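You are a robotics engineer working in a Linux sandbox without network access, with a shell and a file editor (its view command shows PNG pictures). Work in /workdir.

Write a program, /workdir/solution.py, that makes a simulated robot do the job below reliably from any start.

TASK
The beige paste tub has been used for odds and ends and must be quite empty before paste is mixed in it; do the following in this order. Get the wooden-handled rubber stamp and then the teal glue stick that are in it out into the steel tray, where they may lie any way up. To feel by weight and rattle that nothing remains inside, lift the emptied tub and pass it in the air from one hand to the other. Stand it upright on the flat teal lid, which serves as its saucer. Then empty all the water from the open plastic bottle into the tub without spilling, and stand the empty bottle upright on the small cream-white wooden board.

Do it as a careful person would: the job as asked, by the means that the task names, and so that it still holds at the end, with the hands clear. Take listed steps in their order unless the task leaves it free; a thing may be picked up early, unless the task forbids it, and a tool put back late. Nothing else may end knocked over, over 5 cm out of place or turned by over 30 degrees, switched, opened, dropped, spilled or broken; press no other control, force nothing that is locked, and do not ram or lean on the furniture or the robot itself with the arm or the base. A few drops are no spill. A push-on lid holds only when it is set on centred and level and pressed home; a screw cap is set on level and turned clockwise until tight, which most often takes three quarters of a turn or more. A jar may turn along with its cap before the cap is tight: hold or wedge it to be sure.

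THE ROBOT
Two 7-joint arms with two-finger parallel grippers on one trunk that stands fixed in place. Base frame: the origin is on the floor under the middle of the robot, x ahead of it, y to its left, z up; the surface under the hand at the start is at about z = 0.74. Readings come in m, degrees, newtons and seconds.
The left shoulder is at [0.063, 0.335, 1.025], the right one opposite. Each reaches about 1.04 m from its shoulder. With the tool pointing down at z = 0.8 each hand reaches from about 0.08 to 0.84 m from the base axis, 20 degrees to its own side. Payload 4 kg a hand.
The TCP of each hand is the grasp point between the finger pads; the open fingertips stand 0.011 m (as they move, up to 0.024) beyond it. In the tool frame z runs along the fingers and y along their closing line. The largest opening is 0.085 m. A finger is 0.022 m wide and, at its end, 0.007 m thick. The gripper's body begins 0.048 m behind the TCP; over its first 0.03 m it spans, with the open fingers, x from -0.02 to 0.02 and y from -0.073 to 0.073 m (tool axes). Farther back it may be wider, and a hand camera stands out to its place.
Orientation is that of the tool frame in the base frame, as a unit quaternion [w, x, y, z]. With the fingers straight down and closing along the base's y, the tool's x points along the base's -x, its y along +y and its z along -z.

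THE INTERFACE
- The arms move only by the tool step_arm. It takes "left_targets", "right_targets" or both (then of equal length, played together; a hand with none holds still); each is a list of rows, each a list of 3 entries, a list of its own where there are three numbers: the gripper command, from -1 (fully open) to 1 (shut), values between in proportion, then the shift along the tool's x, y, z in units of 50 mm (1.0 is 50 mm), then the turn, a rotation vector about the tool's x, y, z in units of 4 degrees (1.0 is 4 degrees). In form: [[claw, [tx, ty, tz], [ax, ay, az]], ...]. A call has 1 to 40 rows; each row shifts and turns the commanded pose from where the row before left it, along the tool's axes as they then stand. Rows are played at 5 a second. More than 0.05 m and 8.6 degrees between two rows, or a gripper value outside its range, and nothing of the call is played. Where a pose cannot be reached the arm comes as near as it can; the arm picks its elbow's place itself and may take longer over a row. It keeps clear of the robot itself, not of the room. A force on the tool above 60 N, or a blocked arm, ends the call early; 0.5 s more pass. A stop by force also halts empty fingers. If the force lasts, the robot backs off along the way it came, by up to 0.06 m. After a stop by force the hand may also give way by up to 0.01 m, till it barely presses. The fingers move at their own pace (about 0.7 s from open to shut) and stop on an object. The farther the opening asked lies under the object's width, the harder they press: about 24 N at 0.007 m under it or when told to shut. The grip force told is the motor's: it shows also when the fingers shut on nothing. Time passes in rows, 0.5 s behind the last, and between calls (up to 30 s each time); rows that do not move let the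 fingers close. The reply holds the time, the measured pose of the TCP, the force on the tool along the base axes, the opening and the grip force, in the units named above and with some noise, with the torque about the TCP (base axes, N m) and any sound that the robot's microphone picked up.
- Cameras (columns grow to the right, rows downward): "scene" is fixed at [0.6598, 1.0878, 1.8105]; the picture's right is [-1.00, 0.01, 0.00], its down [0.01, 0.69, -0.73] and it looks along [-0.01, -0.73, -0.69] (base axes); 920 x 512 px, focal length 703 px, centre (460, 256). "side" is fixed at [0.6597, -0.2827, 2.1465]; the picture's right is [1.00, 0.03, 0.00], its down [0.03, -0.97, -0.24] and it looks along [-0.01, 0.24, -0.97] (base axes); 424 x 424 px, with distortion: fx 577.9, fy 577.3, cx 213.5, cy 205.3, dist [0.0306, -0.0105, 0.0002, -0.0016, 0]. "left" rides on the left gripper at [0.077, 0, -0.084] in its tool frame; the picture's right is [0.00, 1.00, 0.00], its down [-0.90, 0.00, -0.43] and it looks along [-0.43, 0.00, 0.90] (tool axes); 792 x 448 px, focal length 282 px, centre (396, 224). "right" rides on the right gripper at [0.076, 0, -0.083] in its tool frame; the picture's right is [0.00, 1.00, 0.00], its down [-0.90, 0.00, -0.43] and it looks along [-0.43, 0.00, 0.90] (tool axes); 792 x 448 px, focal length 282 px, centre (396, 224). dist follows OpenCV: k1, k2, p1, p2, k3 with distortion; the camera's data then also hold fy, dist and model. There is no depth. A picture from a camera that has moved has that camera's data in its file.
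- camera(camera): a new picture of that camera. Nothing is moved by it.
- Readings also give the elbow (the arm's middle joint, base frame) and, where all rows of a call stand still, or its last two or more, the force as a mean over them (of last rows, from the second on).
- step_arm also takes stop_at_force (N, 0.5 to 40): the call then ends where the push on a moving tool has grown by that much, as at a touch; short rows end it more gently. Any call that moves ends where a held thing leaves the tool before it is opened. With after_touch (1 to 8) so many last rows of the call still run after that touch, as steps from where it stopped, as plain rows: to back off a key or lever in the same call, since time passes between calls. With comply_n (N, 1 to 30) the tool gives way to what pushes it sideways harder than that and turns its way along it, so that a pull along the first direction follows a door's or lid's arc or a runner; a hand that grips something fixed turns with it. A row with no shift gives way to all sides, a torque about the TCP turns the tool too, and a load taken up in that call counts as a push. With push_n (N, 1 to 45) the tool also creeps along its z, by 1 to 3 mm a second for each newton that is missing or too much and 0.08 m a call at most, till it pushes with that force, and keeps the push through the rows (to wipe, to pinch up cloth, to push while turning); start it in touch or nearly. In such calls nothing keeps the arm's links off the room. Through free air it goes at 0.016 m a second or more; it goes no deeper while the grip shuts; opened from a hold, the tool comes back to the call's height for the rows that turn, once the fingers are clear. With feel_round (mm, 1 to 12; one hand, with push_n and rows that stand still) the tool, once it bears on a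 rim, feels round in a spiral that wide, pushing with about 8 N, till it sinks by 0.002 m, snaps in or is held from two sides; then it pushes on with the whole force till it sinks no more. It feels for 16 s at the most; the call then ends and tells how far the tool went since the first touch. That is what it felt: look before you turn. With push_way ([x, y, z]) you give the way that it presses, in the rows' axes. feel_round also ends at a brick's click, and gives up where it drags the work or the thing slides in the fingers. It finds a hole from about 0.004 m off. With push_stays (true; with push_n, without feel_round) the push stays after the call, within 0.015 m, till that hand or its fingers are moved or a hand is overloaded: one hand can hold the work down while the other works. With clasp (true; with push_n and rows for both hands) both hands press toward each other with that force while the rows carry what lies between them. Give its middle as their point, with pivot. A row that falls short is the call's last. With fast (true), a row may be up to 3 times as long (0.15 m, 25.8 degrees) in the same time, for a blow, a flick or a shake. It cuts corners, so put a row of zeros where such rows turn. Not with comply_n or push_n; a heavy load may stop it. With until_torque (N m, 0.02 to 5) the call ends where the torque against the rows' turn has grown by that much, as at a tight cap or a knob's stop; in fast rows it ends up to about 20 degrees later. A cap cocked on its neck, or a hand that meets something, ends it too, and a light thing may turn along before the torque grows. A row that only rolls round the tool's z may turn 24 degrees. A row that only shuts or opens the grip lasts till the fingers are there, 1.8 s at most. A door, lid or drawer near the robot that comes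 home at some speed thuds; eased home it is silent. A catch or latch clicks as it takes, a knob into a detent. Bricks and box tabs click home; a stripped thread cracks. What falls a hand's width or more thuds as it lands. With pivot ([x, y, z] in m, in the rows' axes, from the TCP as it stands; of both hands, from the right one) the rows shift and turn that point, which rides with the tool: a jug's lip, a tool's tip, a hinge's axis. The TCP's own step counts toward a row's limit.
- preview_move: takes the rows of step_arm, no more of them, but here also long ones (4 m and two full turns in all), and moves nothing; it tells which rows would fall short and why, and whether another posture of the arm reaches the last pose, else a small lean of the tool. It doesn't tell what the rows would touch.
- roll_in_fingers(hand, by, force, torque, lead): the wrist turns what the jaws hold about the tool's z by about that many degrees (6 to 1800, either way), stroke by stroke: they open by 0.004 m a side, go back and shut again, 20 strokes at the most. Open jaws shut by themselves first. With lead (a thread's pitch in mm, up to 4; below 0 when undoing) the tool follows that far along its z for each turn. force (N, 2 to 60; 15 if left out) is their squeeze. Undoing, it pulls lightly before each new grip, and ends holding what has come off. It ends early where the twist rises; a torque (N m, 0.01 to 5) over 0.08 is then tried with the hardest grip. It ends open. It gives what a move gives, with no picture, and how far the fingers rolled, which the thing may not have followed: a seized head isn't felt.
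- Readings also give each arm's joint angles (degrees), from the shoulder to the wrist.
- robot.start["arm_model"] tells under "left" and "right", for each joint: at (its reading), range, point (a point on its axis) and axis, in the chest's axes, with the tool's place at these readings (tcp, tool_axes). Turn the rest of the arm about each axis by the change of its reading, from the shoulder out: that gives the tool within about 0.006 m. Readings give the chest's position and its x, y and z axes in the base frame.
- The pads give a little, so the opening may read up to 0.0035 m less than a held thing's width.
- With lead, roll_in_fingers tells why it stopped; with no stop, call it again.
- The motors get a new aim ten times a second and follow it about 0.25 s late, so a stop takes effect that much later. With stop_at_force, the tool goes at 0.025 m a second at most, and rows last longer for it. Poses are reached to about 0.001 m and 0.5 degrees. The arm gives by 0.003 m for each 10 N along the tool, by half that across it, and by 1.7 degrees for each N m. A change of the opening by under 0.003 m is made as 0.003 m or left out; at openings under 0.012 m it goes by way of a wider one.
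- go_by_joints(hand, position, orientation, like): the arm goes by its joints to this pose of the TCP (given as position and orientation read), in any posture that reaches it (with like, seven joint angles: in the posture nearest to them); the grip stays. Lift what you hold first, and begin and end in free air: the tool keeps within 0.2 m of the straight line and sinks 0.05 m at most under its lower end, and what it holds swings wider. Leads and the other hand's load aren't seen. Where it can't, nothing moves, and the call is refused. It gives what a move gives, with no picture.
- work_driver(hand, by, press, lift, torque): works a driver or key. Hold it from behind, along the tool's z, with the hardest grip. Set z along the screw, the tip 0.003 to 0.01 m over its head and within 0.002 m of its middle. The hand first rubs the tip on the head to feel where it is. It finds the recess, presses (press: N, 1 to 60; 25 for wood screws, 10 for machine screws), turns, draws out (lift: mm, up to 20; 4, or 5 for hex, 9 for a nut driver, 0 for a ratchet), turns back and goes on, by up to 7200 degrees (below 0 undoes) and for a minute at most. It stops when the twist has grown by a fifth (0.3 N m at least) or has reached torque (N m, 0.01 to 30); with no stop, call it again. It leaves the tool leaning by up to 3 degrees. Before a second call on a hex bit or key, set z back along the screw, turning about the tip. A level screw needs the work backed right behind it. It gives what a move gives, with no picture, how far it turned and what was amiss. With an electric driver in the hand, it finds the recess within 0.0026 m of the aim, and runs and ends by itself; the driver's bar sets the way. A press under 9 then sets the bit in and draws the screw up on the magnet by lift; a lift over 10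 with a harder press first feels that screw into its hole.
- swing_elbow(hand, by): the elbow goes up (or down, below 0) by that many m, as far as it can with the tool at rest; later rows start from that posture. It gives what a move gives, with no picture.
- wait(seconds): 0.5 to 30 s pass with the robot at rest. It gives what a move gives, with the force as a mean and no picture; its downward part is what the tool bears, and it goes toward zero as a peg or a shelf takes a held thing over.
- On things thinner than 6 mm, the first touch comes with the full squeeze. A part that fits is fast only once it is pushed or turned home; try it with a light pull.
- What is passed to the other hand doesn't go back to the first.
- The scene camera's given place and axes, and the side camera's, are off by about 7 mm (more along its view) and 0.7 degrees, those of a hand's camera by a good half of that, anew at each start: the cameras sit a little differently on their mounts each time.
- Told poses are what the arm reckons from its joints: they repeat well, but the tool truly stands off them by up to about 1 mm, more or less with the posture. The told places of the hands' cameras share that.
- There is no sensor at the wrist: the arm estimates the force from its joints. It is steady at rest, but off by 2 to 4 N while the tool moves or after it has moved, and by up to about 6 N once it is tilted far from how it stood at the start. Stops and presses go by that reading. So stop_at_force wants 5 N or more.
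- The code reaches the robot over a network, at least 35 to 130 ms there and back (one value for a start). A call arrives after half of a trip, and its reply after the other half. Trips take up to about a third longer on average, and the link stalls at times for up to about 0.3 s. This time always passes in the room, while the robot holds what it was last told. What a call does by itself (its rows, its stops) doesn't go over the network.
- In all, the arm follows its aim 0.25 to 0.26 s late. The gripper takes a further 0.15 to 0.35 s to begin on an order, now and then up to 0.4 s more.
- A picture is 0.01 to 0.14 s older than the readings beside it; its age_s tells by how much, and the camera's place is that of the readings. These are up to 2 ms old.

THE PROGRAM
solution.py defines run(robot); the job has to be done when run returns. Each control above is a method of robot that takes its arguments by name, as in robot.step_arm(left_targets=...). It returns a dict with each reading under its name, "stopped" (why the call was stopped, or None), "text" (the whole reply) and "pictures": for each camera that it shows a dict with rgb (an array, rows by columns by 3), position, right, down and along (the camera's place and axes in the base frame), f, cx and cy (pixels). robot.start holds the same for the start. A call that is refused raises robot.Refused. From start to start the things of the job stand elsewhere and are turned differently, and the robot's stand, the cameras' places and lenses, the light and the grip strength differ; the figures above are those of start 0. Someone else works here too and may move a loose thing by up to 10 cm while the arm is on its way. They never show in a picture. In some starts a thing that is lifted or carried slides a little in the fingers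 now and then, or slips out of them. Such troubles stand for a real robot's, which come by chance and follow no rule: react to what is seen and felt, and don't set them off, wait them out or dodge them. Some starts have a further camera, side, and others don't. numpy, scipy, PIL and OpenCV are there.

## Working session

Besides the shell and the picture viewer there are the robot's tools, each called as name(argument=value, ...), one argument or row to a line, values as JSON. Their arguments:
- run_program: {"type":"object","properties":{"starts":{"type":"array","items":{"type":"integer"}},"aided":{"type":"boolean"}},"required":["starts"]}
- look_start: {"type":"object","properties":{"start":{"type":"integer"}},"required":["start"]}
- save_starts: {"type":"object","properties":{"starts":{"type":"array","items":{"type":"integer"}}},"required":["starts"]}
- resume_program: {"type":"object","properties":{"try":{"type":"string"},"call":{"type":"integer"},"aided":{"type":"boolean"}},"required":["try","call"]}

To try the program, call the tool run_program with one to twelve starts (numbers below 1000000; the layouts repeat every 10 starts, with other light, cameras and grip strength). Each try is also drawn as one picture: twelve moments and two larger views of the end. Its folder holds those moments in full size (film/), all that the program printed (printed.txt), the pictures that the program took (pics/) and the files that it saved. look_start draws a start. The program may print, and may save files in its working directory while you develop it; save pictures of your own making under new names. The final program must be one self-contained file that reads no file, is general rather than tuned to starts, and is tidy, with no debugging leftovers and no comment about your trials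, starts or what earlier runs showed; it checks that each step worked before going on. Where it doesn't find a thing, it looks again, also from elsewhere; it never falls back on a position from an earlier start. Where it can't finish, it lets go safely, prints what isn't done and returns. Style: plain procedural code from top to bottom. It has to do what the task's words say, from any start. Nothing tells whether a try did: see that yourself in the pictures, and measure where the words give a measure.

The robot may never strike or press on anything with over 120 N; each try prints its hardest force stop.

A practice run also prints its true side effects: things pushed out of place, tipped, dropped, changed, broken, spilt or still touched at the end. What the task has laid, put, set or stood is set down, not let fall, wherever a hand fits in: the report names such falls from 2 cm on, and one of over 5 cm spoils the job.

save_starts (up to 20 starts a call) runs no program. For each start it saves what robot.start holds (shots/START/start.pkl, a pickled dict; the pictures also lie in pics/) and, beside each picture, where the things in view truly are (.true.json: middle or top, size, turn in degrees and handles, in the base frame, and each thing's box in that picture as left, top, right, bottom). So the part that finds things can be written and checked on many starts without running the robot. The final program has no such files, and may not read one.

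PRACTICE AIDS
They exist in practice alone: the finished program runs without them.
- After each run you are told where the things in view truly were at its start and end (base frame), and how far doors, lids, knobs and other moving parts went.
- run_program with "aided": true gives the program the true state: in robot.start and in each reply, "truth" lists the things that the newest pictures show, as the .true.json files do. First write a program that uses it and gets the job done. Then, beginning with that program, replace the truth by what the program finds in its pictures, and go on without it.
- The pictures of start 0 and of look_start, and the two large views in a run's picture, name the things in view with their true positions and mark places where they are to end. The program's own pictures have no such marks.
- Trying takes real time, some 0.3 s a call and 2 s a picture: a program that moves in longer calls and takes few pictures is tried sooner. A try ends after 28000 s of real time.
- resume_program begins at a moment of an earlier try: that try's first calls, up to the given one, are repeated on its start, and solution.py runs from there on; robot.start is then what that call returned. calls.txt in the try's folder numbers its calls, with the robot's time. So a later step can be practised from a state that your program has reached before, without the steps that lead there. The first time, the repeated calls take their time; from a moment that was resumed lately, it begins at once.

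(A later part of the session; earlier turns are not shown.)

run_program(
  starts=[1006,1007,1008,1009,1113,1224],
)

```text
start 1006: the program ran to its end; ended at 397 s after 207 calls; force stops 0; side effects: none; picture: runs/044_start1006/film.png
truly, at the start (base frame, m): rubber stamp middle [0.623, -0.134, 0.791], turned -142.0 degrees; steel tray top [0.466, 0.147, 0.744], turned -166.0 degrees; glue stick middle [0.583, -0.166, 0.808], turned -139.0 degrees; paste tub middle [0.611, -0.142, 0.778], turned -140.0 degrees; tub lid middle [0.367, -0.124, 0.746], turned 31.0 degrees; water bottle middle [0.628, -0.351, 0.846], turned 36.0 degrees; primed board middle [0.904, 0.069, 0.744], turned 64.0 degrees; pot sharpener middle [0.532, 0.161, 0.76], turned -135.0 degrees; steel tray middle [0.466, 0.147, 0.753], turned -166.0 degrees; ruler middle [0.611, 0.209, 0.764], turned -112.0 degrees; paper ball middle [0.509, -0.438, 0.757]
truly, at the end (base frame, m): rubber stamp middle [0.415, 0.132, 0.783], turned -85.0 degrees; steel tray top [0.466, 0.147, 0.744], turned -166.0 degrees; glue stick middle [0.469, 0.167, 0.792], turned 26.0 degrees; paste tub middle [0.368, -0.123, 0.791], turned -99.0 degrees; tub lid middle [0.367, -0.124, 0.746], turned 31.0 degrees; water bottle middle [0.902, 0.069, 0.855], turned 54.0 degrees; primed board middle [0.904, 0.069, 0.744], turned 64.0 degrees; paper ball middle [0.509, -0.438, 0.757]; sponge middle [0.41, -0.523, 0.756]; practice sheet middle [0.593, -0.565, 0.74], its own corners [[0.615, -0.438, 0.74], [0.467, -0.587, 0.74], [0.571, -0.692, 0.74], [0.72, -0.543, 0.74]], 100% lying open; paper ball middle [0.383, -0.622, 0.755]; lid middle [0.735, -0.424, 0.746], turned -135.0 degrees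; ruler middle [0.611, 0.209, 0.764], turned -112.0 degrees; 2B pencil middle [0.728, -0.615, 0.744], turned -131.0 degrees
Done: find the things
Done: get the stamp into the tray
Done: get the glue stick into the tray
Done: pass the tub from hand to hand
Done: stand the tub on its lid
Done: pour the water into the tub
Done: stand the bottle on the board

start 1007: the program ran to its end; ended at 387 s after 207 calls; force stops 0; side effects: none; picture: runs/044_start1007/film.png
truly, at the start (base frame, m): rubber stamp middle [0.694, -0.063, 0.791], turned -142.0 degrees; steel tray top [0.536, 0.218, 0.744], turned -166.0 degrees; glue stick middle [0.654, -0.095, 0.808], turned -139.0 degrees; paste tub middle [0.682, -0.071, 0.778], turned -140.0 degrees; tub lid middle [0.402, -0.011, 0.746], turned 27.0 degrees; water bottle middle [0.769, -0.273, 0.846], turned 76.0 degrees; primed board middle [0.962, 0.236, 0.744], turned -152.0 degrees
truly, at the end (base frame, m): rubber stamp middle [0.467, 0.194, 0.783], turned -98.0 degrees; steel tray top [0.536, 0.218, 0.744], turned -166.0 degrees; glue stick middle [0.535, 0.216, 0.792], turned -109.0 degrees; paste tub middle [0.401, -0.014, 0.791], turned -102.0 degrees; tub lid middle [0.402, -0.011, 0.746], turned 27.0 degrees; water bottle middle [0.96, 0.236, 0.854], turned 85.0 degrees; primed board middle [0.962, 0.236, 0.744], turned -152.0 degrees; sponge middle [0.481, -0.452, 0.756]; paper ball middle [0.453, -0.551, 0.755]; paper ball middle [0.579, -0.367, 0.757]; practice sheet middle [0.664, -0.494, 0.74], its own corners [[0.686, -0.368, 0.74], [0.538, -0.516, 0.74], [0.642, -0.621, 0.74], [0.791, -0.472, 0.74]], 100% lying open; sharpener crank middle [0.514, -0.759, 0.801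], turned to 0.0 degrees (shut 0.0, open 360.0); shavings drawer middle [0.556, -0.71, 0.763], slid to 0.0 (shut 0.0, open 0.046); ruler middle [0.681, 0.28, 0.764], turned -112.0 degrees; pot sharpener middle [0.603, 0.232, 0.76], turned -135.0 degrees; steel tray middle [0.536, 0.218, 0.753], turned -166.0 degrees
truly, parts that move: sharpener crank turns from 0 (shut) to 360 (open) degrees: 0 at the start, 0 to 0 on the way, 0 at the end; shavings drawer slides from 0 (shut) to 46 (open) mm: 0 at the start, 0 to 0 on the way, 0 at the end
Done: find the things
Done: get the stamp into the tray
Done: get the glue stick into the tray
Done: pass the tub from hand to hand
Done: stand the tub on its lid
Done: pour the water into the tub
Done: stand the bottle on the board

start 1008: the program ran to its end; ended at 394 s after 215 calls; force stops 0; side effects: none; picture: runs/044_start1008/film.png
truly, at the start (base frame, m): rubber stamp middle [0.659, -0.098, 0.791], turned -142.0 degrees; steel tray top [0.501, 0.182, 0.744], turned -166.0 degrees; glue stick middle [0.619, -0.13, 0.808], turned -139.0 degrees; paste tub middle [0.647, -0.106, 0.778], turned -140.0 degrees; tub lid middle [0.491, -0.171, 0.746], turned 80.0 degrees; water bottle middle [0.722, -0.306, 0.846], turned -38.0 degrees; primed board middle [0.808, 0.098, 0.744], turned 54.0 degrees; steel tray middle [0.501, 0.182, 0.753], turned -166.0 degrees; pot sharpener middle [0.568, 0.196, 0.76], turned -135.0 degrees; paper ball middle [0.544, -0.402, 0.757]; ruler middle [0.646, 0.244, 0.764], turned -112.0 degrees; sponge middle [0.445, -0.488, 0.756]
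truly, at the end (base frame, m): rubber stamp middle [0.451, 0.167, 0.783], turned -99.0 degrees; steel tray top [0.501, 0.182, 0.744], turned -166.0 degrees; glue stick middle [0.503, 0.206, 0.792], turned -35.0 degrees; paste tub middle [0.491, -0.172, 0.791], turned -24.0 degrees; tub lid middle [0.491, -0.171, 0.746], turned 80.0 degrees; water bottle middle [0.808, 0.098, 0.855], turned -29.0 degrees; primed board middle [0.808, 0.098, 0.744], turned 54.0 degrees; sponge middle [0.445, -0.488, 0.756]; paper ball middle [0.544, -0.402, 0.757]; paper ball middle [0.418, -0.587, 0.755]; practice sheet middle [0.629, -0.53, 0.74], its own corners [[0.651, -0.403, 0.74], [0.502, -0.552, 0.74], [0.607, -0.656, 0.74], [0.755, -0.508, 0.74]], 100% lying open; ruler middle [0.646, 0.244, 0.764], turned -112.0 degrees; shavings drawer middle [0.521, -0.745, 0.763], slid to 0.0 (shut 0.0, open 0.046); pot sharpener middle [0.568, 0.196, 0.76], turned -135.0 degrees; lid middle [0.771, -0.389, 0.746], turned -135.0 degrees
truly, parts that move: shavings drawer slides from 0 (shut) to 46 (open) mm: 0 at the start, 0 to 0 on the way, 0 at the end; sharpener crank turns from 0 (shut) to 360 (open) degrees: 0 at the start, 0 to 0 on the way, 0 at the end
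Done: find the things
Done: get the stamp into the tray
Done: get the glue stick into the tray
Done: pass the tub from hand to hand
Done: stand the tub on its lid
Done: pour the water into the tub
Done: stand the bottle on the board

start 1009: the program ran to its end; ended at 370 s after 207 calls; force stops 0; side effects: none; picture: runs/044_start1009/film.png
truly, at the start (base frame, m): rubber stamp middle [0.694, -0.063, 0.791], turned -142.0 degrees; steel tray top [0.536, 0.218, 0.744], turned -166.0 degrees; glue stick middle [0.654, -0.095, 0.808], turned -139.0 degrees; paste tub middle [0.682, -0.071, 0.778], turned -140.0 degrees; tub lid middle [0.379, 0.007, 0.746], turned -20.0 degrees; water bottle middle [0.709, -0.26, 0.846], turned 22.0 degrees; primed board middle [0.989, 0.265, 0.744], turned -130.0 degrees; steel tray middle [0.536, 0.218, 0.753], turned -166.0 degrees; pot sharpener middle [0.603, 0.232, 0.76], turned -135.0 degrees; paper ball middle [0.579, -0.367, 0.757]
truly, at the end (base frame, m): rubber stamp middle [0.488, 0.202, 0.783], turned -98.0 degrees; steel tray top [0.536, 0.218, 0.744], turned -166.0 degrees; glue stick middle [0.541, 0.238, 0.792], turned -110.0 degrees; paste tub middle [0.38, 0.006, 0.791], turned -119.0 degrees; tub lid middle [0.379, 0.007, 0.746], turned -20.0 degrees; water bottle middle [0.989, 0.266, 0.854], turned 30.0 degrees; primed board middle [0.989, 0.265, 0.744], turned -130.0 degrees; sponge middle [0.481, -0.452, 0.756]; paper ball middle [0.453, -0.551, 0.755]; paper ball middle [0.579, -0.367, 0.757]; practice sheet middle [0.664, -0.494, 0.74], its own corners [[0.686, -0.368, 0.74], [0.538, -0.516, 0.74], [0.642, -0.621, 0.74], [0.791, -0.472, 0.74]], 100% lying open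; ruler middle [0.681, 0.28, 0.764], turned -112.0 degrees; pot sharpener middle [0.603, 0.232, 0.76], turned -135.0 degrees; steel tray middle [0.536, 0.218, 0.753], turned -166.0 degrees
truly, parts that move: shavings drawer slides from 0 (shut) to 46 (open) mm: 0 at the start, 0 to 0 on the way, 0 at the end
Done: find the things
Done: get the stamp into the tray
Done: get the glue stick into the tray
Done: pass the tub from hand to hand
Done: stand the tub on its lid
Done: pour the water into the tub
Done: stand the bottle on the board

start 1113: the program ran to its end; ended at 388 s after 214 calls; force stops 0; side effects: none; picture: runs/044_start1113/film.png
truly, at the start (base frame, m): rubber stamp middle [0.623, -0.063, 0.791], turned -142.0 degrees; steel tray top [0.466, 0.218, 0.744], turned -166.0 degrees; glue stick middle [0.583, -0.095, 0.808], turned -139.0 degrees; paste tub middle [0.611, -0.071, 0.778], turned -140.0 degrees; tub lid middle [0.475, -0.147, 0.746], turned 146.0 degrees; water bottle middle [0.619, -0.253, 0.846], turned -138.0 degrees; primed board middle [0.873, 0.148, 0.744], turned -50.0 degrees; steel tray middle [0.466, 0.218, 0.753], turned -166.0 degrees; pot sharpener middle [0.532, 0.232, 0.76], turned -135.0 degrees; ruler middle [0.611, 0.28, 0.764], turned -112.0 degrees; paper ball middle [0.509, -0.367, 0.757]; sponge middle [0.41, -0.452, 0.756]
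truly, at the end (base frame, m): rubber stamp middle [0.399, 0.199, 0.783], turned -84.0 degrees; steel tray top [0.466, 0.218, 0.744], turned -166.0 degrees; glue stick middle [0.466, 0.218, 0.792], turned -94.0 degrees; paste tub middle [0.477, -0.149, 0.791], turned -119.0 degrees; tub lid middle [0.475, -0.147, 0.746], turned 146.0 degrees; water bottle middle [0.873, 0.148, 0.855], turned -159.0 degrees; primed board middle [0.873, 0.148, 0.744], turned -50.0 degrees; sponge middle [0.41, -0.452, 0.756]; paper ball middle [0.509, -0.367, 0.757]; paper ball middle [0.383, -0.551, 0.755]; practice sheet middle [0.593, -0.494, 0.74], its own corners [[0.615, -0.368, 0.74], [0.467, -0.516, 0.74], [0.571, -0.621, 0.74], [0.72, -0.472, 0.74]], 100% lying open; ruler middle [0.611, 0.28, 0.764], turned -112.0 degrees; shavings drawer middle [0.485, -0.71, 0.763], slid to 0.0 (shut 0.0, open 0.046); pot sharpener middle [0.532, 0.232, 0.76], turned -135.0 degrees; 2B pencil middle [0.728, -0.544, 0.744], turned -131.0 degrees; steel tray middle [0.466, 0.218, 0.753], turned -166.0 degrees
truly, parts that move: shavings drawer slides from 0 (shut) to 46 (open) mm: 0 at the start, 0 to 0 on the way, 0 at the end
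Done: find the things
Done: get the stamp into the tray
Done: get the glue stick into the tray
Done: pass the tub from hand to hand
Done: stand the tub on its lid
Done: pour the water into the tub
Done: stand the bottle on the board

start 1224: the program ran to its end; ended at 398 s after 211 calls; force stops 0; side effects: none; picture: runs/044_start1224/film.png
truly, at the start (base frame, m): rubber stamp middle [0.659, -0.098, 0.791], turned -142.0 degrees; steel tray top [0.501, 0.183, 0.744], turned -166.0 degrees; glue stick middle [0.619, -0.13, 0.808], turned -139.0 degrees; paste tub middle [0.647, -0.106, 0.778], turned -140.0 degrees; tub lid middle [0.523, -0.201, 0.746], turned 93.0 degrees; water bottle middle [0.874, -0.365, 0.846], turned 101.0 degrees; primed board middle [0.919, 0.12, 0.744], turned 92.0 degrees
truly, at the end (base frame, m): rubber stamp middle [0.451, 0.169, 0.783], turned -100.0 degrees; steel tray top [0.501, 0.183, 0.744], turned -166.0 degrees; glue stick middle [0.504, 0.206, 0.792], turned -94.0 degrees; paste tub middle [0.523, -0.202, 0.791], turned -123.0 degrees; tub lid middle [0.523, -0.202, 0.746], turned 93.0 degrees; water bottle middle [0.915, 0.113, 0.855], turned 73.0 degrees; primed board middle [0.919, 0.12, 0.744], turned 92.0 degrees; sponge middle [0.446, -0.488, 0.756]; paper ball middle [0.544, -0.402, 0.757]; paper ball middle [0.418, -0.587, 0.755]; practice sheet middle [0.629, -0.53, 0.74], its own corners [[0.651, -0.403, 0.74], [0.502, -0.551, 0.74], [0.607, -0.656, 0.74], [0.755, -0.508, 0.74]], 100% lying open; ruler middle [0.646, 0.244, 0.764], turned -112.0 degrees; shavings drawer middle [0.521, -0.745, 0.763], slid to 0.0 (shut 0.0, open 0.046); pot sharpener middle [0.568, 0.196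, 0.76], turned -135.0 degrees; sharpener crank middle [0.479, -0.794, 0.801], turned to 0.0 degrees (shut 0.0, open 360.0)
truly, parts that move: shavings drawer slides from 0 (shut) to 46 (open) mm: 0 at the start, 0 to 0 on the way, 0 at the end; sharpener crank turns from 0 (shut) to 360 (open) degrees: 0 at the start, 0 to 0 on the way, 0 at the end; clip jaw turns from 0 (shut) to 40 (open) degrees: -0 at the start, -0 to -0 on the way, -0 at the end
Done: find the things
Done: get the stamp into the tray
Done: get the glue stick into the tray
Done: pass the tub from hand to hand
Done: stand the tub on its lid
Done: pour the water into the tub
Done: stand the bottle on the board
```

```bash
cd /workdir && cat q4.py && python3 q4.py 043 044 && md5sum solution.py final_v2.py
```

```text
import glob,json,re,sys,os,numpy as np
from PIL import Image, ImageDraw
runs=sorted(sum([glob.glob(f'runs/{p}_*') for p in sys.argv[1:]],[]))
W=Image.new('RGB',(4*400,((len(runs)+3)//4)*300))
for k,r in enumerate(runs):
    calls=[l.split() for l in open(r+'/calls.txt')]
    t=[float(c[1]) for c in calls]; kinds=[c[3] for c in calls]
    # the 5 s draining wait
    w=[i for i in range(1,len(calls)) if kinds[i]=='wait' and 4.5<t[i]-t[i-1]<5.9][-1]
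    ncam=sum(x=='camera' for x in kinds[:w])
    pics=sorted(p for p in glob.glob(r+'/pics/*.png') if not os.path.basename(p).startswith('000'))
    trio=pics[ncam-3:ncam]
    best=None
    for p in trio[:2]:
        j=json.load(open(p[:-4]+'.json'))
        # the watching camera is the one that stood still since the look before
        q=pics[pics.index(p)-3]; j0=json.load(open(q[:-4]+'.json'))
        d=np.linalg.norm(np.subtract(j['position'],j0['position']))
        if best is None or d<best[0]: best=(d,p)
    im=Image.open(best[1]).convert('RGB').crop((246,0,546,225)).resize((400,300),Image.LANCZOS)
    ImageDraw.Draw(im).text((4,4),r[5:],fill='yellow')
    W.paste(im,((k%4)*400,(k//4)*300))
W.save('v/a.png')
6867ed849a00d90b502fd3f5814c588b  solution.py
6867ed849a00d90b502fd3f5814c588b  final_v2.py
```

View /workdir/v/a.png

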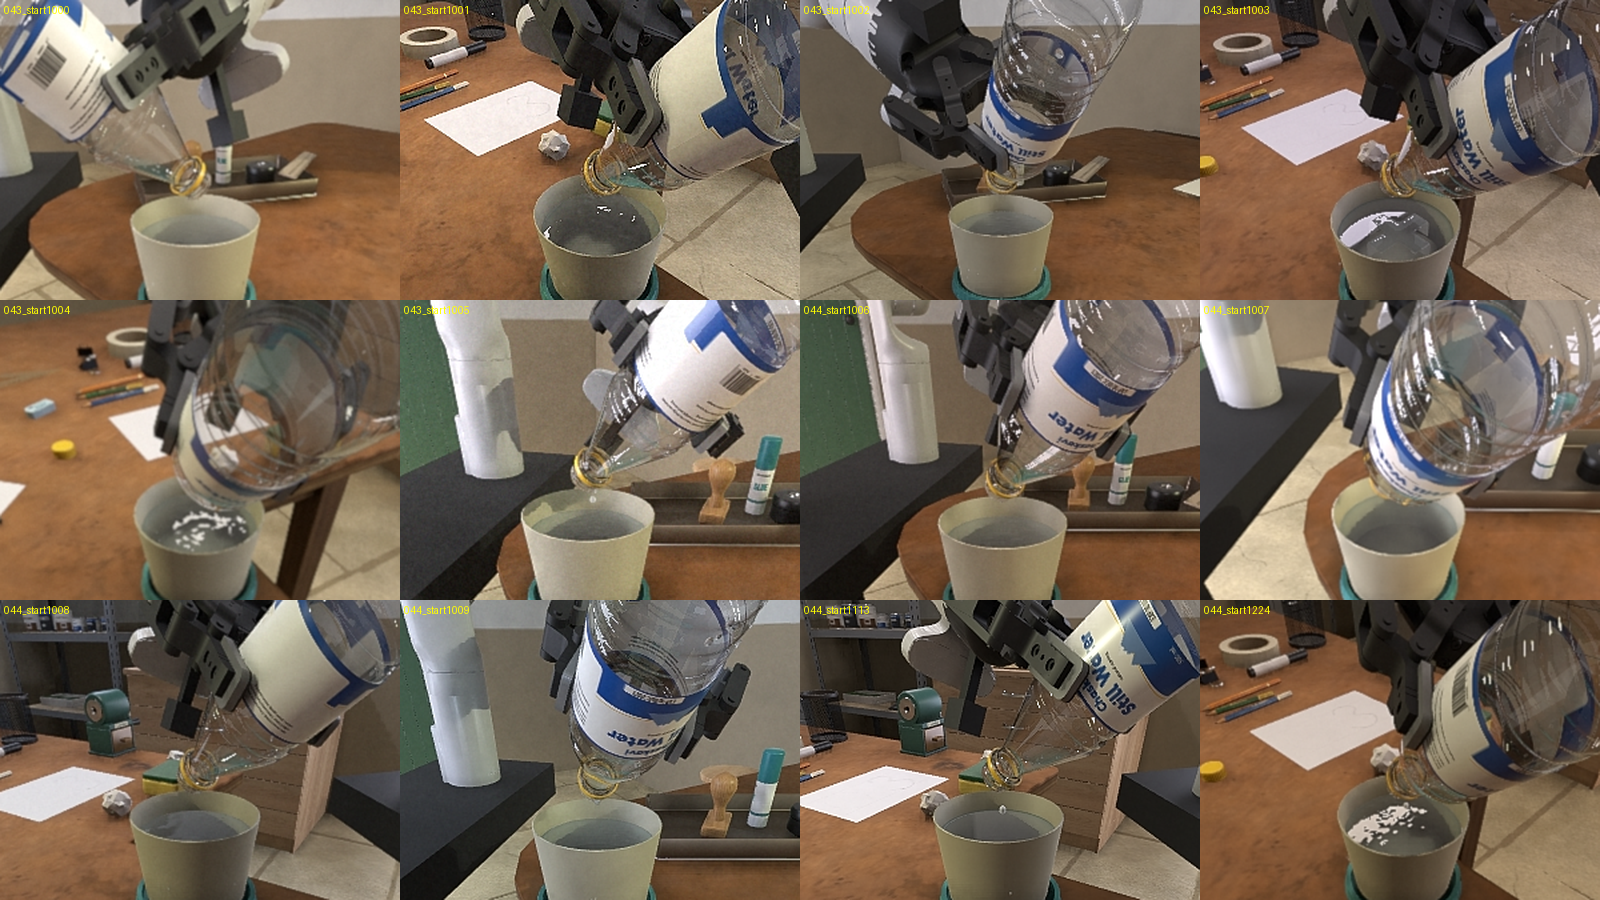

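View /workdir/runs/044_start1224/film.png

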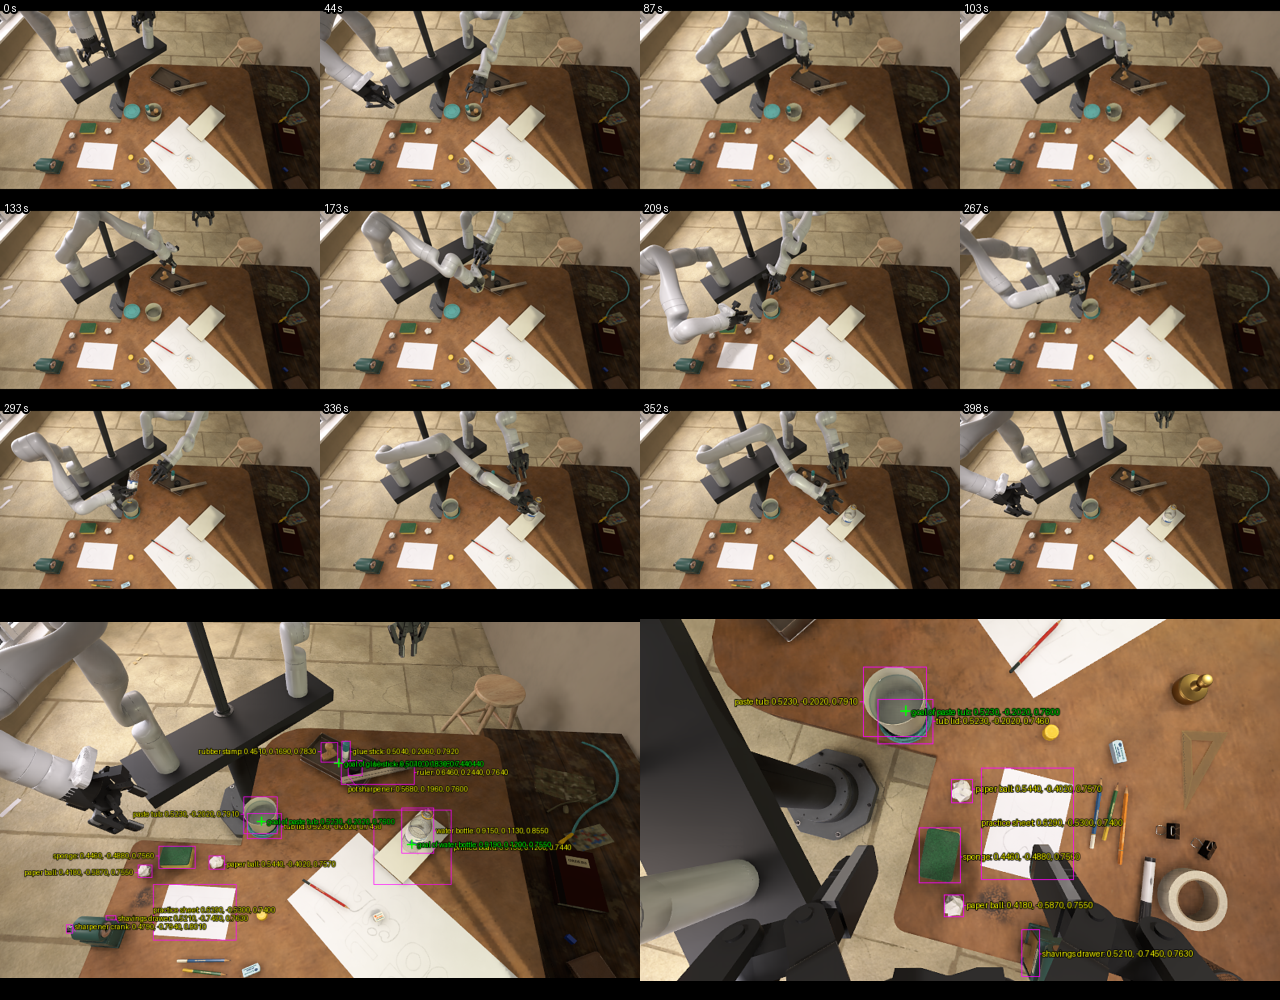

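run_program(
  starts=[20471,38562,47293,56814,61935,73046],
)

```text
start 20471: the program ran to its end; ended at 370 s after 207 calls; force stops 0; side effects: none; picture: runs/045_start20471/film.png
truly, at the start (base frame, m): rubber stamp middle [0.623, -0.063, 0.791], turned -142.0 degrees; steel tray top [0.466, 0.218, 0.744], turned -166.0 degrees; glue stick middle [0.583, -0.095, 0.808], turned -139.0 degrees; paste tub middle [0.611, -0.071, 0.778], turned -140.0 degrees; tub lid middle [0.448, -0.133, 0.746], turned -5.0 degrees; water bottle middle [0.528, -0.288, 0.846], turned 46.0 degrees; primed board middle [0.88, 0.132, 0.744], turned 29.0 degrees; steel tray middle [0.466, 0.218, 0.753], turned -166.0 degrees; pot sharpener middle [0.532, 0.232, 0.76], turned -135.0 degrees; ruler middle [0.611, 0.28, 0.764], turned -112.0 degrees; paper ball middle [0.509, -0.367, 0.757]
truly, at the end (base frame, m): rubber stamp middle [0.421, 0.203, 0.783], turned -85.0 degrees; steel tray top [0.466, 0.218, 0.744], turned -166.0 degrees; glue stick middle [0.47, 0.24, 0.792], turned -94.0 degrees; paste tub middle [0.448, -0.131, 0.791], turned -117.0 degrees; tub lid middle [0.448, -0.133, 0.746], turned -5.0 degrees; water bottle middle [0.879, 0.131, 0.855], turned 24.0 degrees; primed board middle [0.88, 0.132, 0.744], turned 29.0 degrees; sponge middle [0.41, -0.452, 0.756]; paper ball middle [0.509, -0.367, 0.757]; paper ball middle [0.383, -0.551, 0.755]; practice sheet middle [0.593, -0.494, 0.74], its own corners [[0.615, -0.368, 0.74], [0.467, -0.516, 0.74], [0.571, -0.621, 0.74], [0.72, -0.472, 0.74]], 100% lying open; ruler middle [0.611, 0.28, 0.764], turned -112.0 degrees; shavings drawer middle [0.485, -0.71, 0.763], slid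 to 0.0 (shut 0.0, open 0.046); pot sharpener middle [0.532, 0.232, 0.76], turned -135.0 degrees; 2B pencil middle [0.728, -0.544, 0.744], turned -131.0 degrees; steel tray middle [0.466, 0.218, 0.753], turned -166.0 degrees
truly, parts that move: shavings drawer slides from 0 (shut) to 46 (open) mm: 0 at the start, 0 to 0 on the way, 0 at the end
Done: find the things
Done: get the stamp into the tray
Done: get the glue stick into the tray
Done: pass the tub from hand to hand
Done: stand the tub on its lid
Done: pour the water into the tub
Done: stand the bottle on the board

start 38562: the program ran to its end; ended at 382 s after 207 calls; force stops 0; side effects: none; picture: runs/045_start38562/film.png
truly, at the start (base frame, m): rubber stamp middle [0.694, -0.063, 0.791], turned -142.0 degrees; steel tray top [0.536, 0.218, 0.744], turned -166.0 degrees; glue stick middle [0.654, -0.095, 0.808], turned -139.0 degrees; paste tub middle [0.682, -0.071, 0.778], turned -140.0 degrees; tub lid middle [0.501, -0.102, 0.746], turned 33.0 degrees; water bottle middle [0.677, -0.263, 0.846], turned 96.0 degrees; primed board middle [0.952, 0.233, 0.744], turned -142.0 degrees; paper ball middle [0.579, -0.367, 0.757]; sponge middle [0.481, -0.453, 0.756]
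truly, at the end (base frame, m): rubber stamp middle [0.484, 0.204, 0.783], turned -98.0 degrees; steel tray top [0.536, 0.218, 0.744], turned -166.0 degrees; glue stick middle [0.537, 0.239, 0.792], turned -107.0 degrees; paste tub middle [0.5, -0.103, 0.791], turned -97.0 degrees; tub lid middle [0.501, -0.102, 0.746], turned 33.0 degrees; water bottle middle [0.952, 0.234, 0.854], turned 170.0 degrees; primed board middle [0.952, 0.233, 0.744], turned -142.0 degrees; sponge middle [0.481, -0.453, 0.756]; paper ball middle [0.453, -0.551, 0.755]; paper ball middle [0.579, -0.367, 0.757]; practice sheet middle [0.664, -0.494, 0.74], its own corners [[0.686, -0.368, 0.74], [0.537, -0.516, 0.74], [0.642, -0.621, 0.74], [0.791, -0.472, 0.74]], 100% lying open; sharpener crank middle [0.514, -0.759, 0.801], turned to 0.0 degrees (shut 0.0, open 360.0); shavings drawer middle [0.556, -0.71, 0.763], slid to 0.0 (shut 0.0, open 0.046); ruler middle [0.681, 0.28, 0.764], turned -112.0 degrees; pot sharpener middle [0.603, 0.231, 0.76], turned -135.0 degrees; steel tray middle [0.536, 0.218, 0.753], turned -166.0 degrees
truly, parts that move: shavings drawer slides from 0 (shut) to 46 (open) mm: 0 at the start, 0 to 0 on the way, 0 at the end; sharpener crank turns from 0 (shut) to 360 (open) degrees: 0 at the start, 0 to 0 on the way, 0 at the end
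Done: find the things
Done: get the stamp into the tray
Done: get the glue stick into the tray
Done: pass the tub from hand to hand
Done: stand the tub on its lid
Done: pour the water into the tub
Done: stand the bottle on the board

start 47293: the program ran to its end; ended at 374 s after 211 calls; force stops 0; side effects: none; picture: runs/045_start47293/film.png
truly, at the start (base frame, m): rubber stamp middle [0.623, -0.063, 0.791], turned -142.0 degrees; steel tray top [0.466, 0.218, 0.744], turned -166.0 degrees; glue stick middle [0.583, -0.095, 0.808], turned -139.0 degrees; paste tub middle [0.611, -0.071, 0.778], turned -140.0 degrees; tub lid middle [0.475, -0.147, 0.746], turned 146.0 degrees; water bottle middle [0.619, -0.253, 0.846], turned -138.0 degrees; primed board middle [0.873, 0.148, 0.744], turned -50.0 degrees; paper ball middle [0.509, -0.367, 0.757]
truly, at the end (base frame, m): rubber stamp middle [0.416, 0.203, 0.783], turned -98.0 degrees; steel tray top [0.466, 0.218, 0.744], turned -166.0 degrees; glue stick middle [0.471, 0.24, 0.792], turned -95.0 degrees; paste tub middle [0.475, -0.147, 0.791], turned -118.0 degrees; tub lid middle [0.475, -0.147, 0.746], turned 146.0 degrees; water bottle middle [0.873, 0.147, 0.855], turned -158.0 degrees; primed board middle [0.873, 0.148, 0.744], turned -50.0 degrees; sponge middle [0.41, -0.452, 0.756]; paper ball middle [0.509, -0.367, 0.757]; practice sheet middle [0.593, -0.494, 0.74], its own corners [[0.615, -0.368, 0.74], [0.467, -0.516, 0.74], [0.571, -0.621, 0.74], [0.72, -0.472, 0.74]], 100% lying open; paper ball middle [0.383, -0.551, 0.755]; ruler middle [0.611, 0.28, 0.764], turned -112.0 degrees; shavings drawer middle [0.485, -0.71, 0.763], slid to 0.0 (shut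 0.0, open 0.046); pot sharpener middle [0.532, 0.232, 0.76], turned -135.0 degrees; sharpener crank middle [0.443, -0.759, 0.801], turned to 0.0 degrees (shut 0.0, open 360.0); 2B pencil middle [0.728, -0.544, 0.744], turned -131.0 degrees
truly, parts that move: shavings drawer slides from 0 (shut) to 46 (open) mm: 0 at the start, 0 to 0 on the way, 0 at the end; sharpener crank turns from 0 (shut) to 360 (open) degrees: 0 at the start, 0 to 0 on the way, 0 at the end
Done: find the things
Done: get the stamp into the tray
Done: get the glue stick into the tray
Done: pass the tub from hand to hand
Done: stand the tub on its lid
Done: pour the water into the tub
Done: stand the bottle on the board

start 56814: the program ran to its end; ended at 370 s after 211 calls; force stops 0; side effects: none; picture: runs/045_start56814/film.png
truly, at the start (base frame, m): rubber stamp middle [0.659, -0.098, 0.791], turned -142.0 degrees; steel tray top [0.501, 0.183, 0.744], turned -166.0 degrees; glue stick middle [0.619, -0.13, 0.808], turned -139.0 degrees; paste tub middle [0.647, -0.106, 0.778], turned -140.0 degrees; tub lid middle [0.523, -0.201, 0.746], turned 93.0 degrees; water bottle middle [0.874, -0.365, 0.846], turned 101.0 degrees; primed board middle [0.919, 0.12, 0.744], turned 92.0 degrees; steel tray middle [0.501, 0.183, 0.753], turned -166.0 degrees; pot sharpener middle [0.568, 0.196, 0.76], turned -135.0 degrees; ruler middle [0.646, 0.244, 0.764], turned -112.0 degrees
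truly, at the end (base frame, m): rubber stamp middle [0.442, 0.166, 0.783], turned -100.0 degrees; steel tray top [0.501, 0.183, 0.744], turned -166.0 degrees; glue stick middle [0.496, 0.203, 0.792], turned -94.0 degrees; paste tub middle [0.522, -0.203, 0.791], turned -119.0 degrees; tub lid middle [0.523, -0.201, 0.746], turned 93.0 degrees; water bottle middle [0.919, 0.124, 0.855], turned 95.0 degrees; primed board middle [0.919, 0.12, 0.744], turned 92.0 degrees; sponge middle [0.446, -0.488, 0.756]; paper ball middle [0.544, -0.402, 0.757]; paper ball middle [0.418, -0.587, 0.755]; practice sheet middle [0.629, -0.53, 0.74], its own corners [[0.651, -0.403, 0.74], [0.502, -0.551, 0.74], [0.607, -0.656, 0.74], [0.755, -0.508, 0.74]], 100% lying open; ruler middle [0.646, 0.244, 0.764], turned -111.0 degrees; shavings drawer middle [0.521, -0.745, 0.763], slid to 0.0 (shut 0.0, open 0.046); pot sharpener middle [0.568, 0.196, 0.76], turned -135.0 degrees
truly, parts that move: shavings drawer slides from 0 (shut) to 46 (open) mm: 0 at the start, 0 to 0 on the way, 0 at the end; clip jaw turns from 0 (shut) to 40 (open) degrees: -0 at the start, -0 to -0 on the way, -0 at the end
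Done: find the things
Done: get the stamp into the tray
Done: get the glue stick into the tray
Done: pass the tub from hand to hand
Done: stand the tub on its lid
Done: pour the water into the tub
Done: stand the bottle on the board

start 61935: the program ran to its end; ended at 366 s after 207 calls; force stops 0; side effects: none; picture: runs/045_start61935/film.png
truly, at the start (base frame, m): rubber stamp middle [0.623, -0.063, 0.791], turned -142.0 degrees; steel tray top [0.466, 0.218, 0.744], turned -166.0 degrees; glue stick middle [0.583, -0.095, 0.808], turned -139.0 degrees; paste tub middle [0.611, -0.071, 0.778], turned -140.0 degrees; tub lid middle [0.325, -0.006, 0.746], turned 76.0 degrees; water bottle middle [0.585, -0.233, 0.846], turned -95.0 degrees; primed board middle [0.905, 0.136, 0.744], turned -33.0 degrees; paper ball middle [0.509, -0.367, 0.757]; sponge middle [0.41, -0.453, 0.756]; steel tray middle [0.466, 0.218, 0.753], turned -166.0 degrees
truly, at the end (base frame, m): rubber stamp middle [0.419, 0.202, 0.783], turned -83.0 degrees; steel tray top [0.466, 0.218, 0.744], turned -166.0 degrees; glue stick middle [0.47, 0.242, 0.792], turned -95.0 degrees; paste tub middle [0.326, -0.007, 0.791], turned -132.0 degrees; tub lid middle [0.324, -0.006, 0.746], turned 76.0 degrees; water bottle middle [0.905, 0.138, 0.855], turned -116.0 degrees; primed board middle [0.905, 0.136, 0.744], turned -33.0 degrees; sponge middle [0.41, -0.453, 0.756]; paper ball middle [0.509, -0.367, 0.757]; paper ball middle [0.383, -0.551, 0.755]; practice sheet middle [0.593, -0.494, 0.74], its own corners [[0.615, -0.368, 0.74], [0.467, -0.516, 0.74], [0.571, -0.621, 0.74], [0.72, -0.472, 0.74]], 100% lying open; ruler middle [0.611, 0.28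, 0.764], turned -112.0 degrees; shavings drawer middle [0.485, -0.71, 0.763], slid to 0.0 (shut 0.0, open 0.046); pot sharpener middle [0.532, 0.231, 0.76], turned -135.0 degrees; sharpener crank middle [0.443, -0.759, 0.801], turned to 0.0 degrees (shut 0.0, open 360.0); 2B pencil middle [0.728, -0.545, 0.744], turned -131.0 degrees
truly, parts that move: shavings drawer slides from 0 (shut) to 46 (open) mm: 0 at the start, 0 to 0 on the way, 0 at the end; sharpener crank turns from 0 (shut) to 360 (open) degrees: 0 at the start, 0 to 0 on the way, 0 at the end
Done: find the things
Done: get the stamp into the tray
Done: get the glue stick into the tray
Done: pass the tub from hand to hand
Done: stand the tub on its lid
Done: pour the water into the tub
Done: stand the bottle on the board

start 73046: the program ran to its end; ended at 371 s after 207 calls; force stops 0; side effects: none; picture: runs/045_start73046/film.png
truly, at the start (base frame, m): rubber stamp middle [0.623, -0.134, 0.791], turned -142.0 degrees; steel tray top [0.466, 0.147, 0.744], turned -166.0 degrees; glue stick middle [0.583, -0.166, 0.808], turned -139.0 degrees; paste tub middle [0.611, -0.141, 0.778], turned -140.0 degrees; tub lid middle [0.367, -0.124, 0.746], turned 31.0 degrees; water bottle middle [0.628, -0.351, 0.846], turned 36.0 degrees; primed board middle [0.904, 0.069, 0.744], turned 64.0 degrees; paper ball middle [0.509, -0.438, 0.757]; sponge middle [0.41, -0.523, 0.756]; steel tray middle [0.466, 0.147, 0.753], turned -166.0 degrees; pot sharpener middle [0.532, 0.161, 0.76], turned -135.0 degrees
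truly, at the end (base frame, m): rubber stamp middle [0.427, 0.133, 0.783], turned -98.0 degrees; steel tray top [0.466, 0.147, 0.744], turned -166.0 degrees; glue stick middle [0.48, 0.172, 0.792], turned -94.0 degrees; paste tub middle [0.367, -0.124, 0.791], turned -135.0 degrees; tub lid middle [0.367, -0.124, 0.746], turned 31.0 degrees; water bottle middle [0.901, 0.068, 0.855], turned 76.0 degrees; primed board middle [0.904, 0.069, 0.744], turned 64.0 degrees; paper ball middle [0.509, -0.438, 0.757]; sponge middle [0.41, -0.523, 0.756]; practice sheet middle [0.593, -0.565, 0.74], its own corners [[0.615, -0.438, 0.74], [0.467, -0.587, 0.74], [0.571, -0.691, 0.74], [0.72, -0.543, 0.74]], 100% lying open; paper ball middle [0.383, -0.622, 0.755]; lid middle [0.735, -0.424, 0.746], turned -135.0 degrees; ruler middle [0.611, 0.209, 0.764], turned -112.0 degrees; 2B pencil middle [0.728, -0.615, 0.744], turned -131.0 degrees
Done: find the things
Done: get the stamp into the tray
Done: get the glue stick into the tray
Done: pass the tub from hand to hand
Done: stand the tub on its lid
Done: pour the water into the tub
Done: stand the bottle on the board
```

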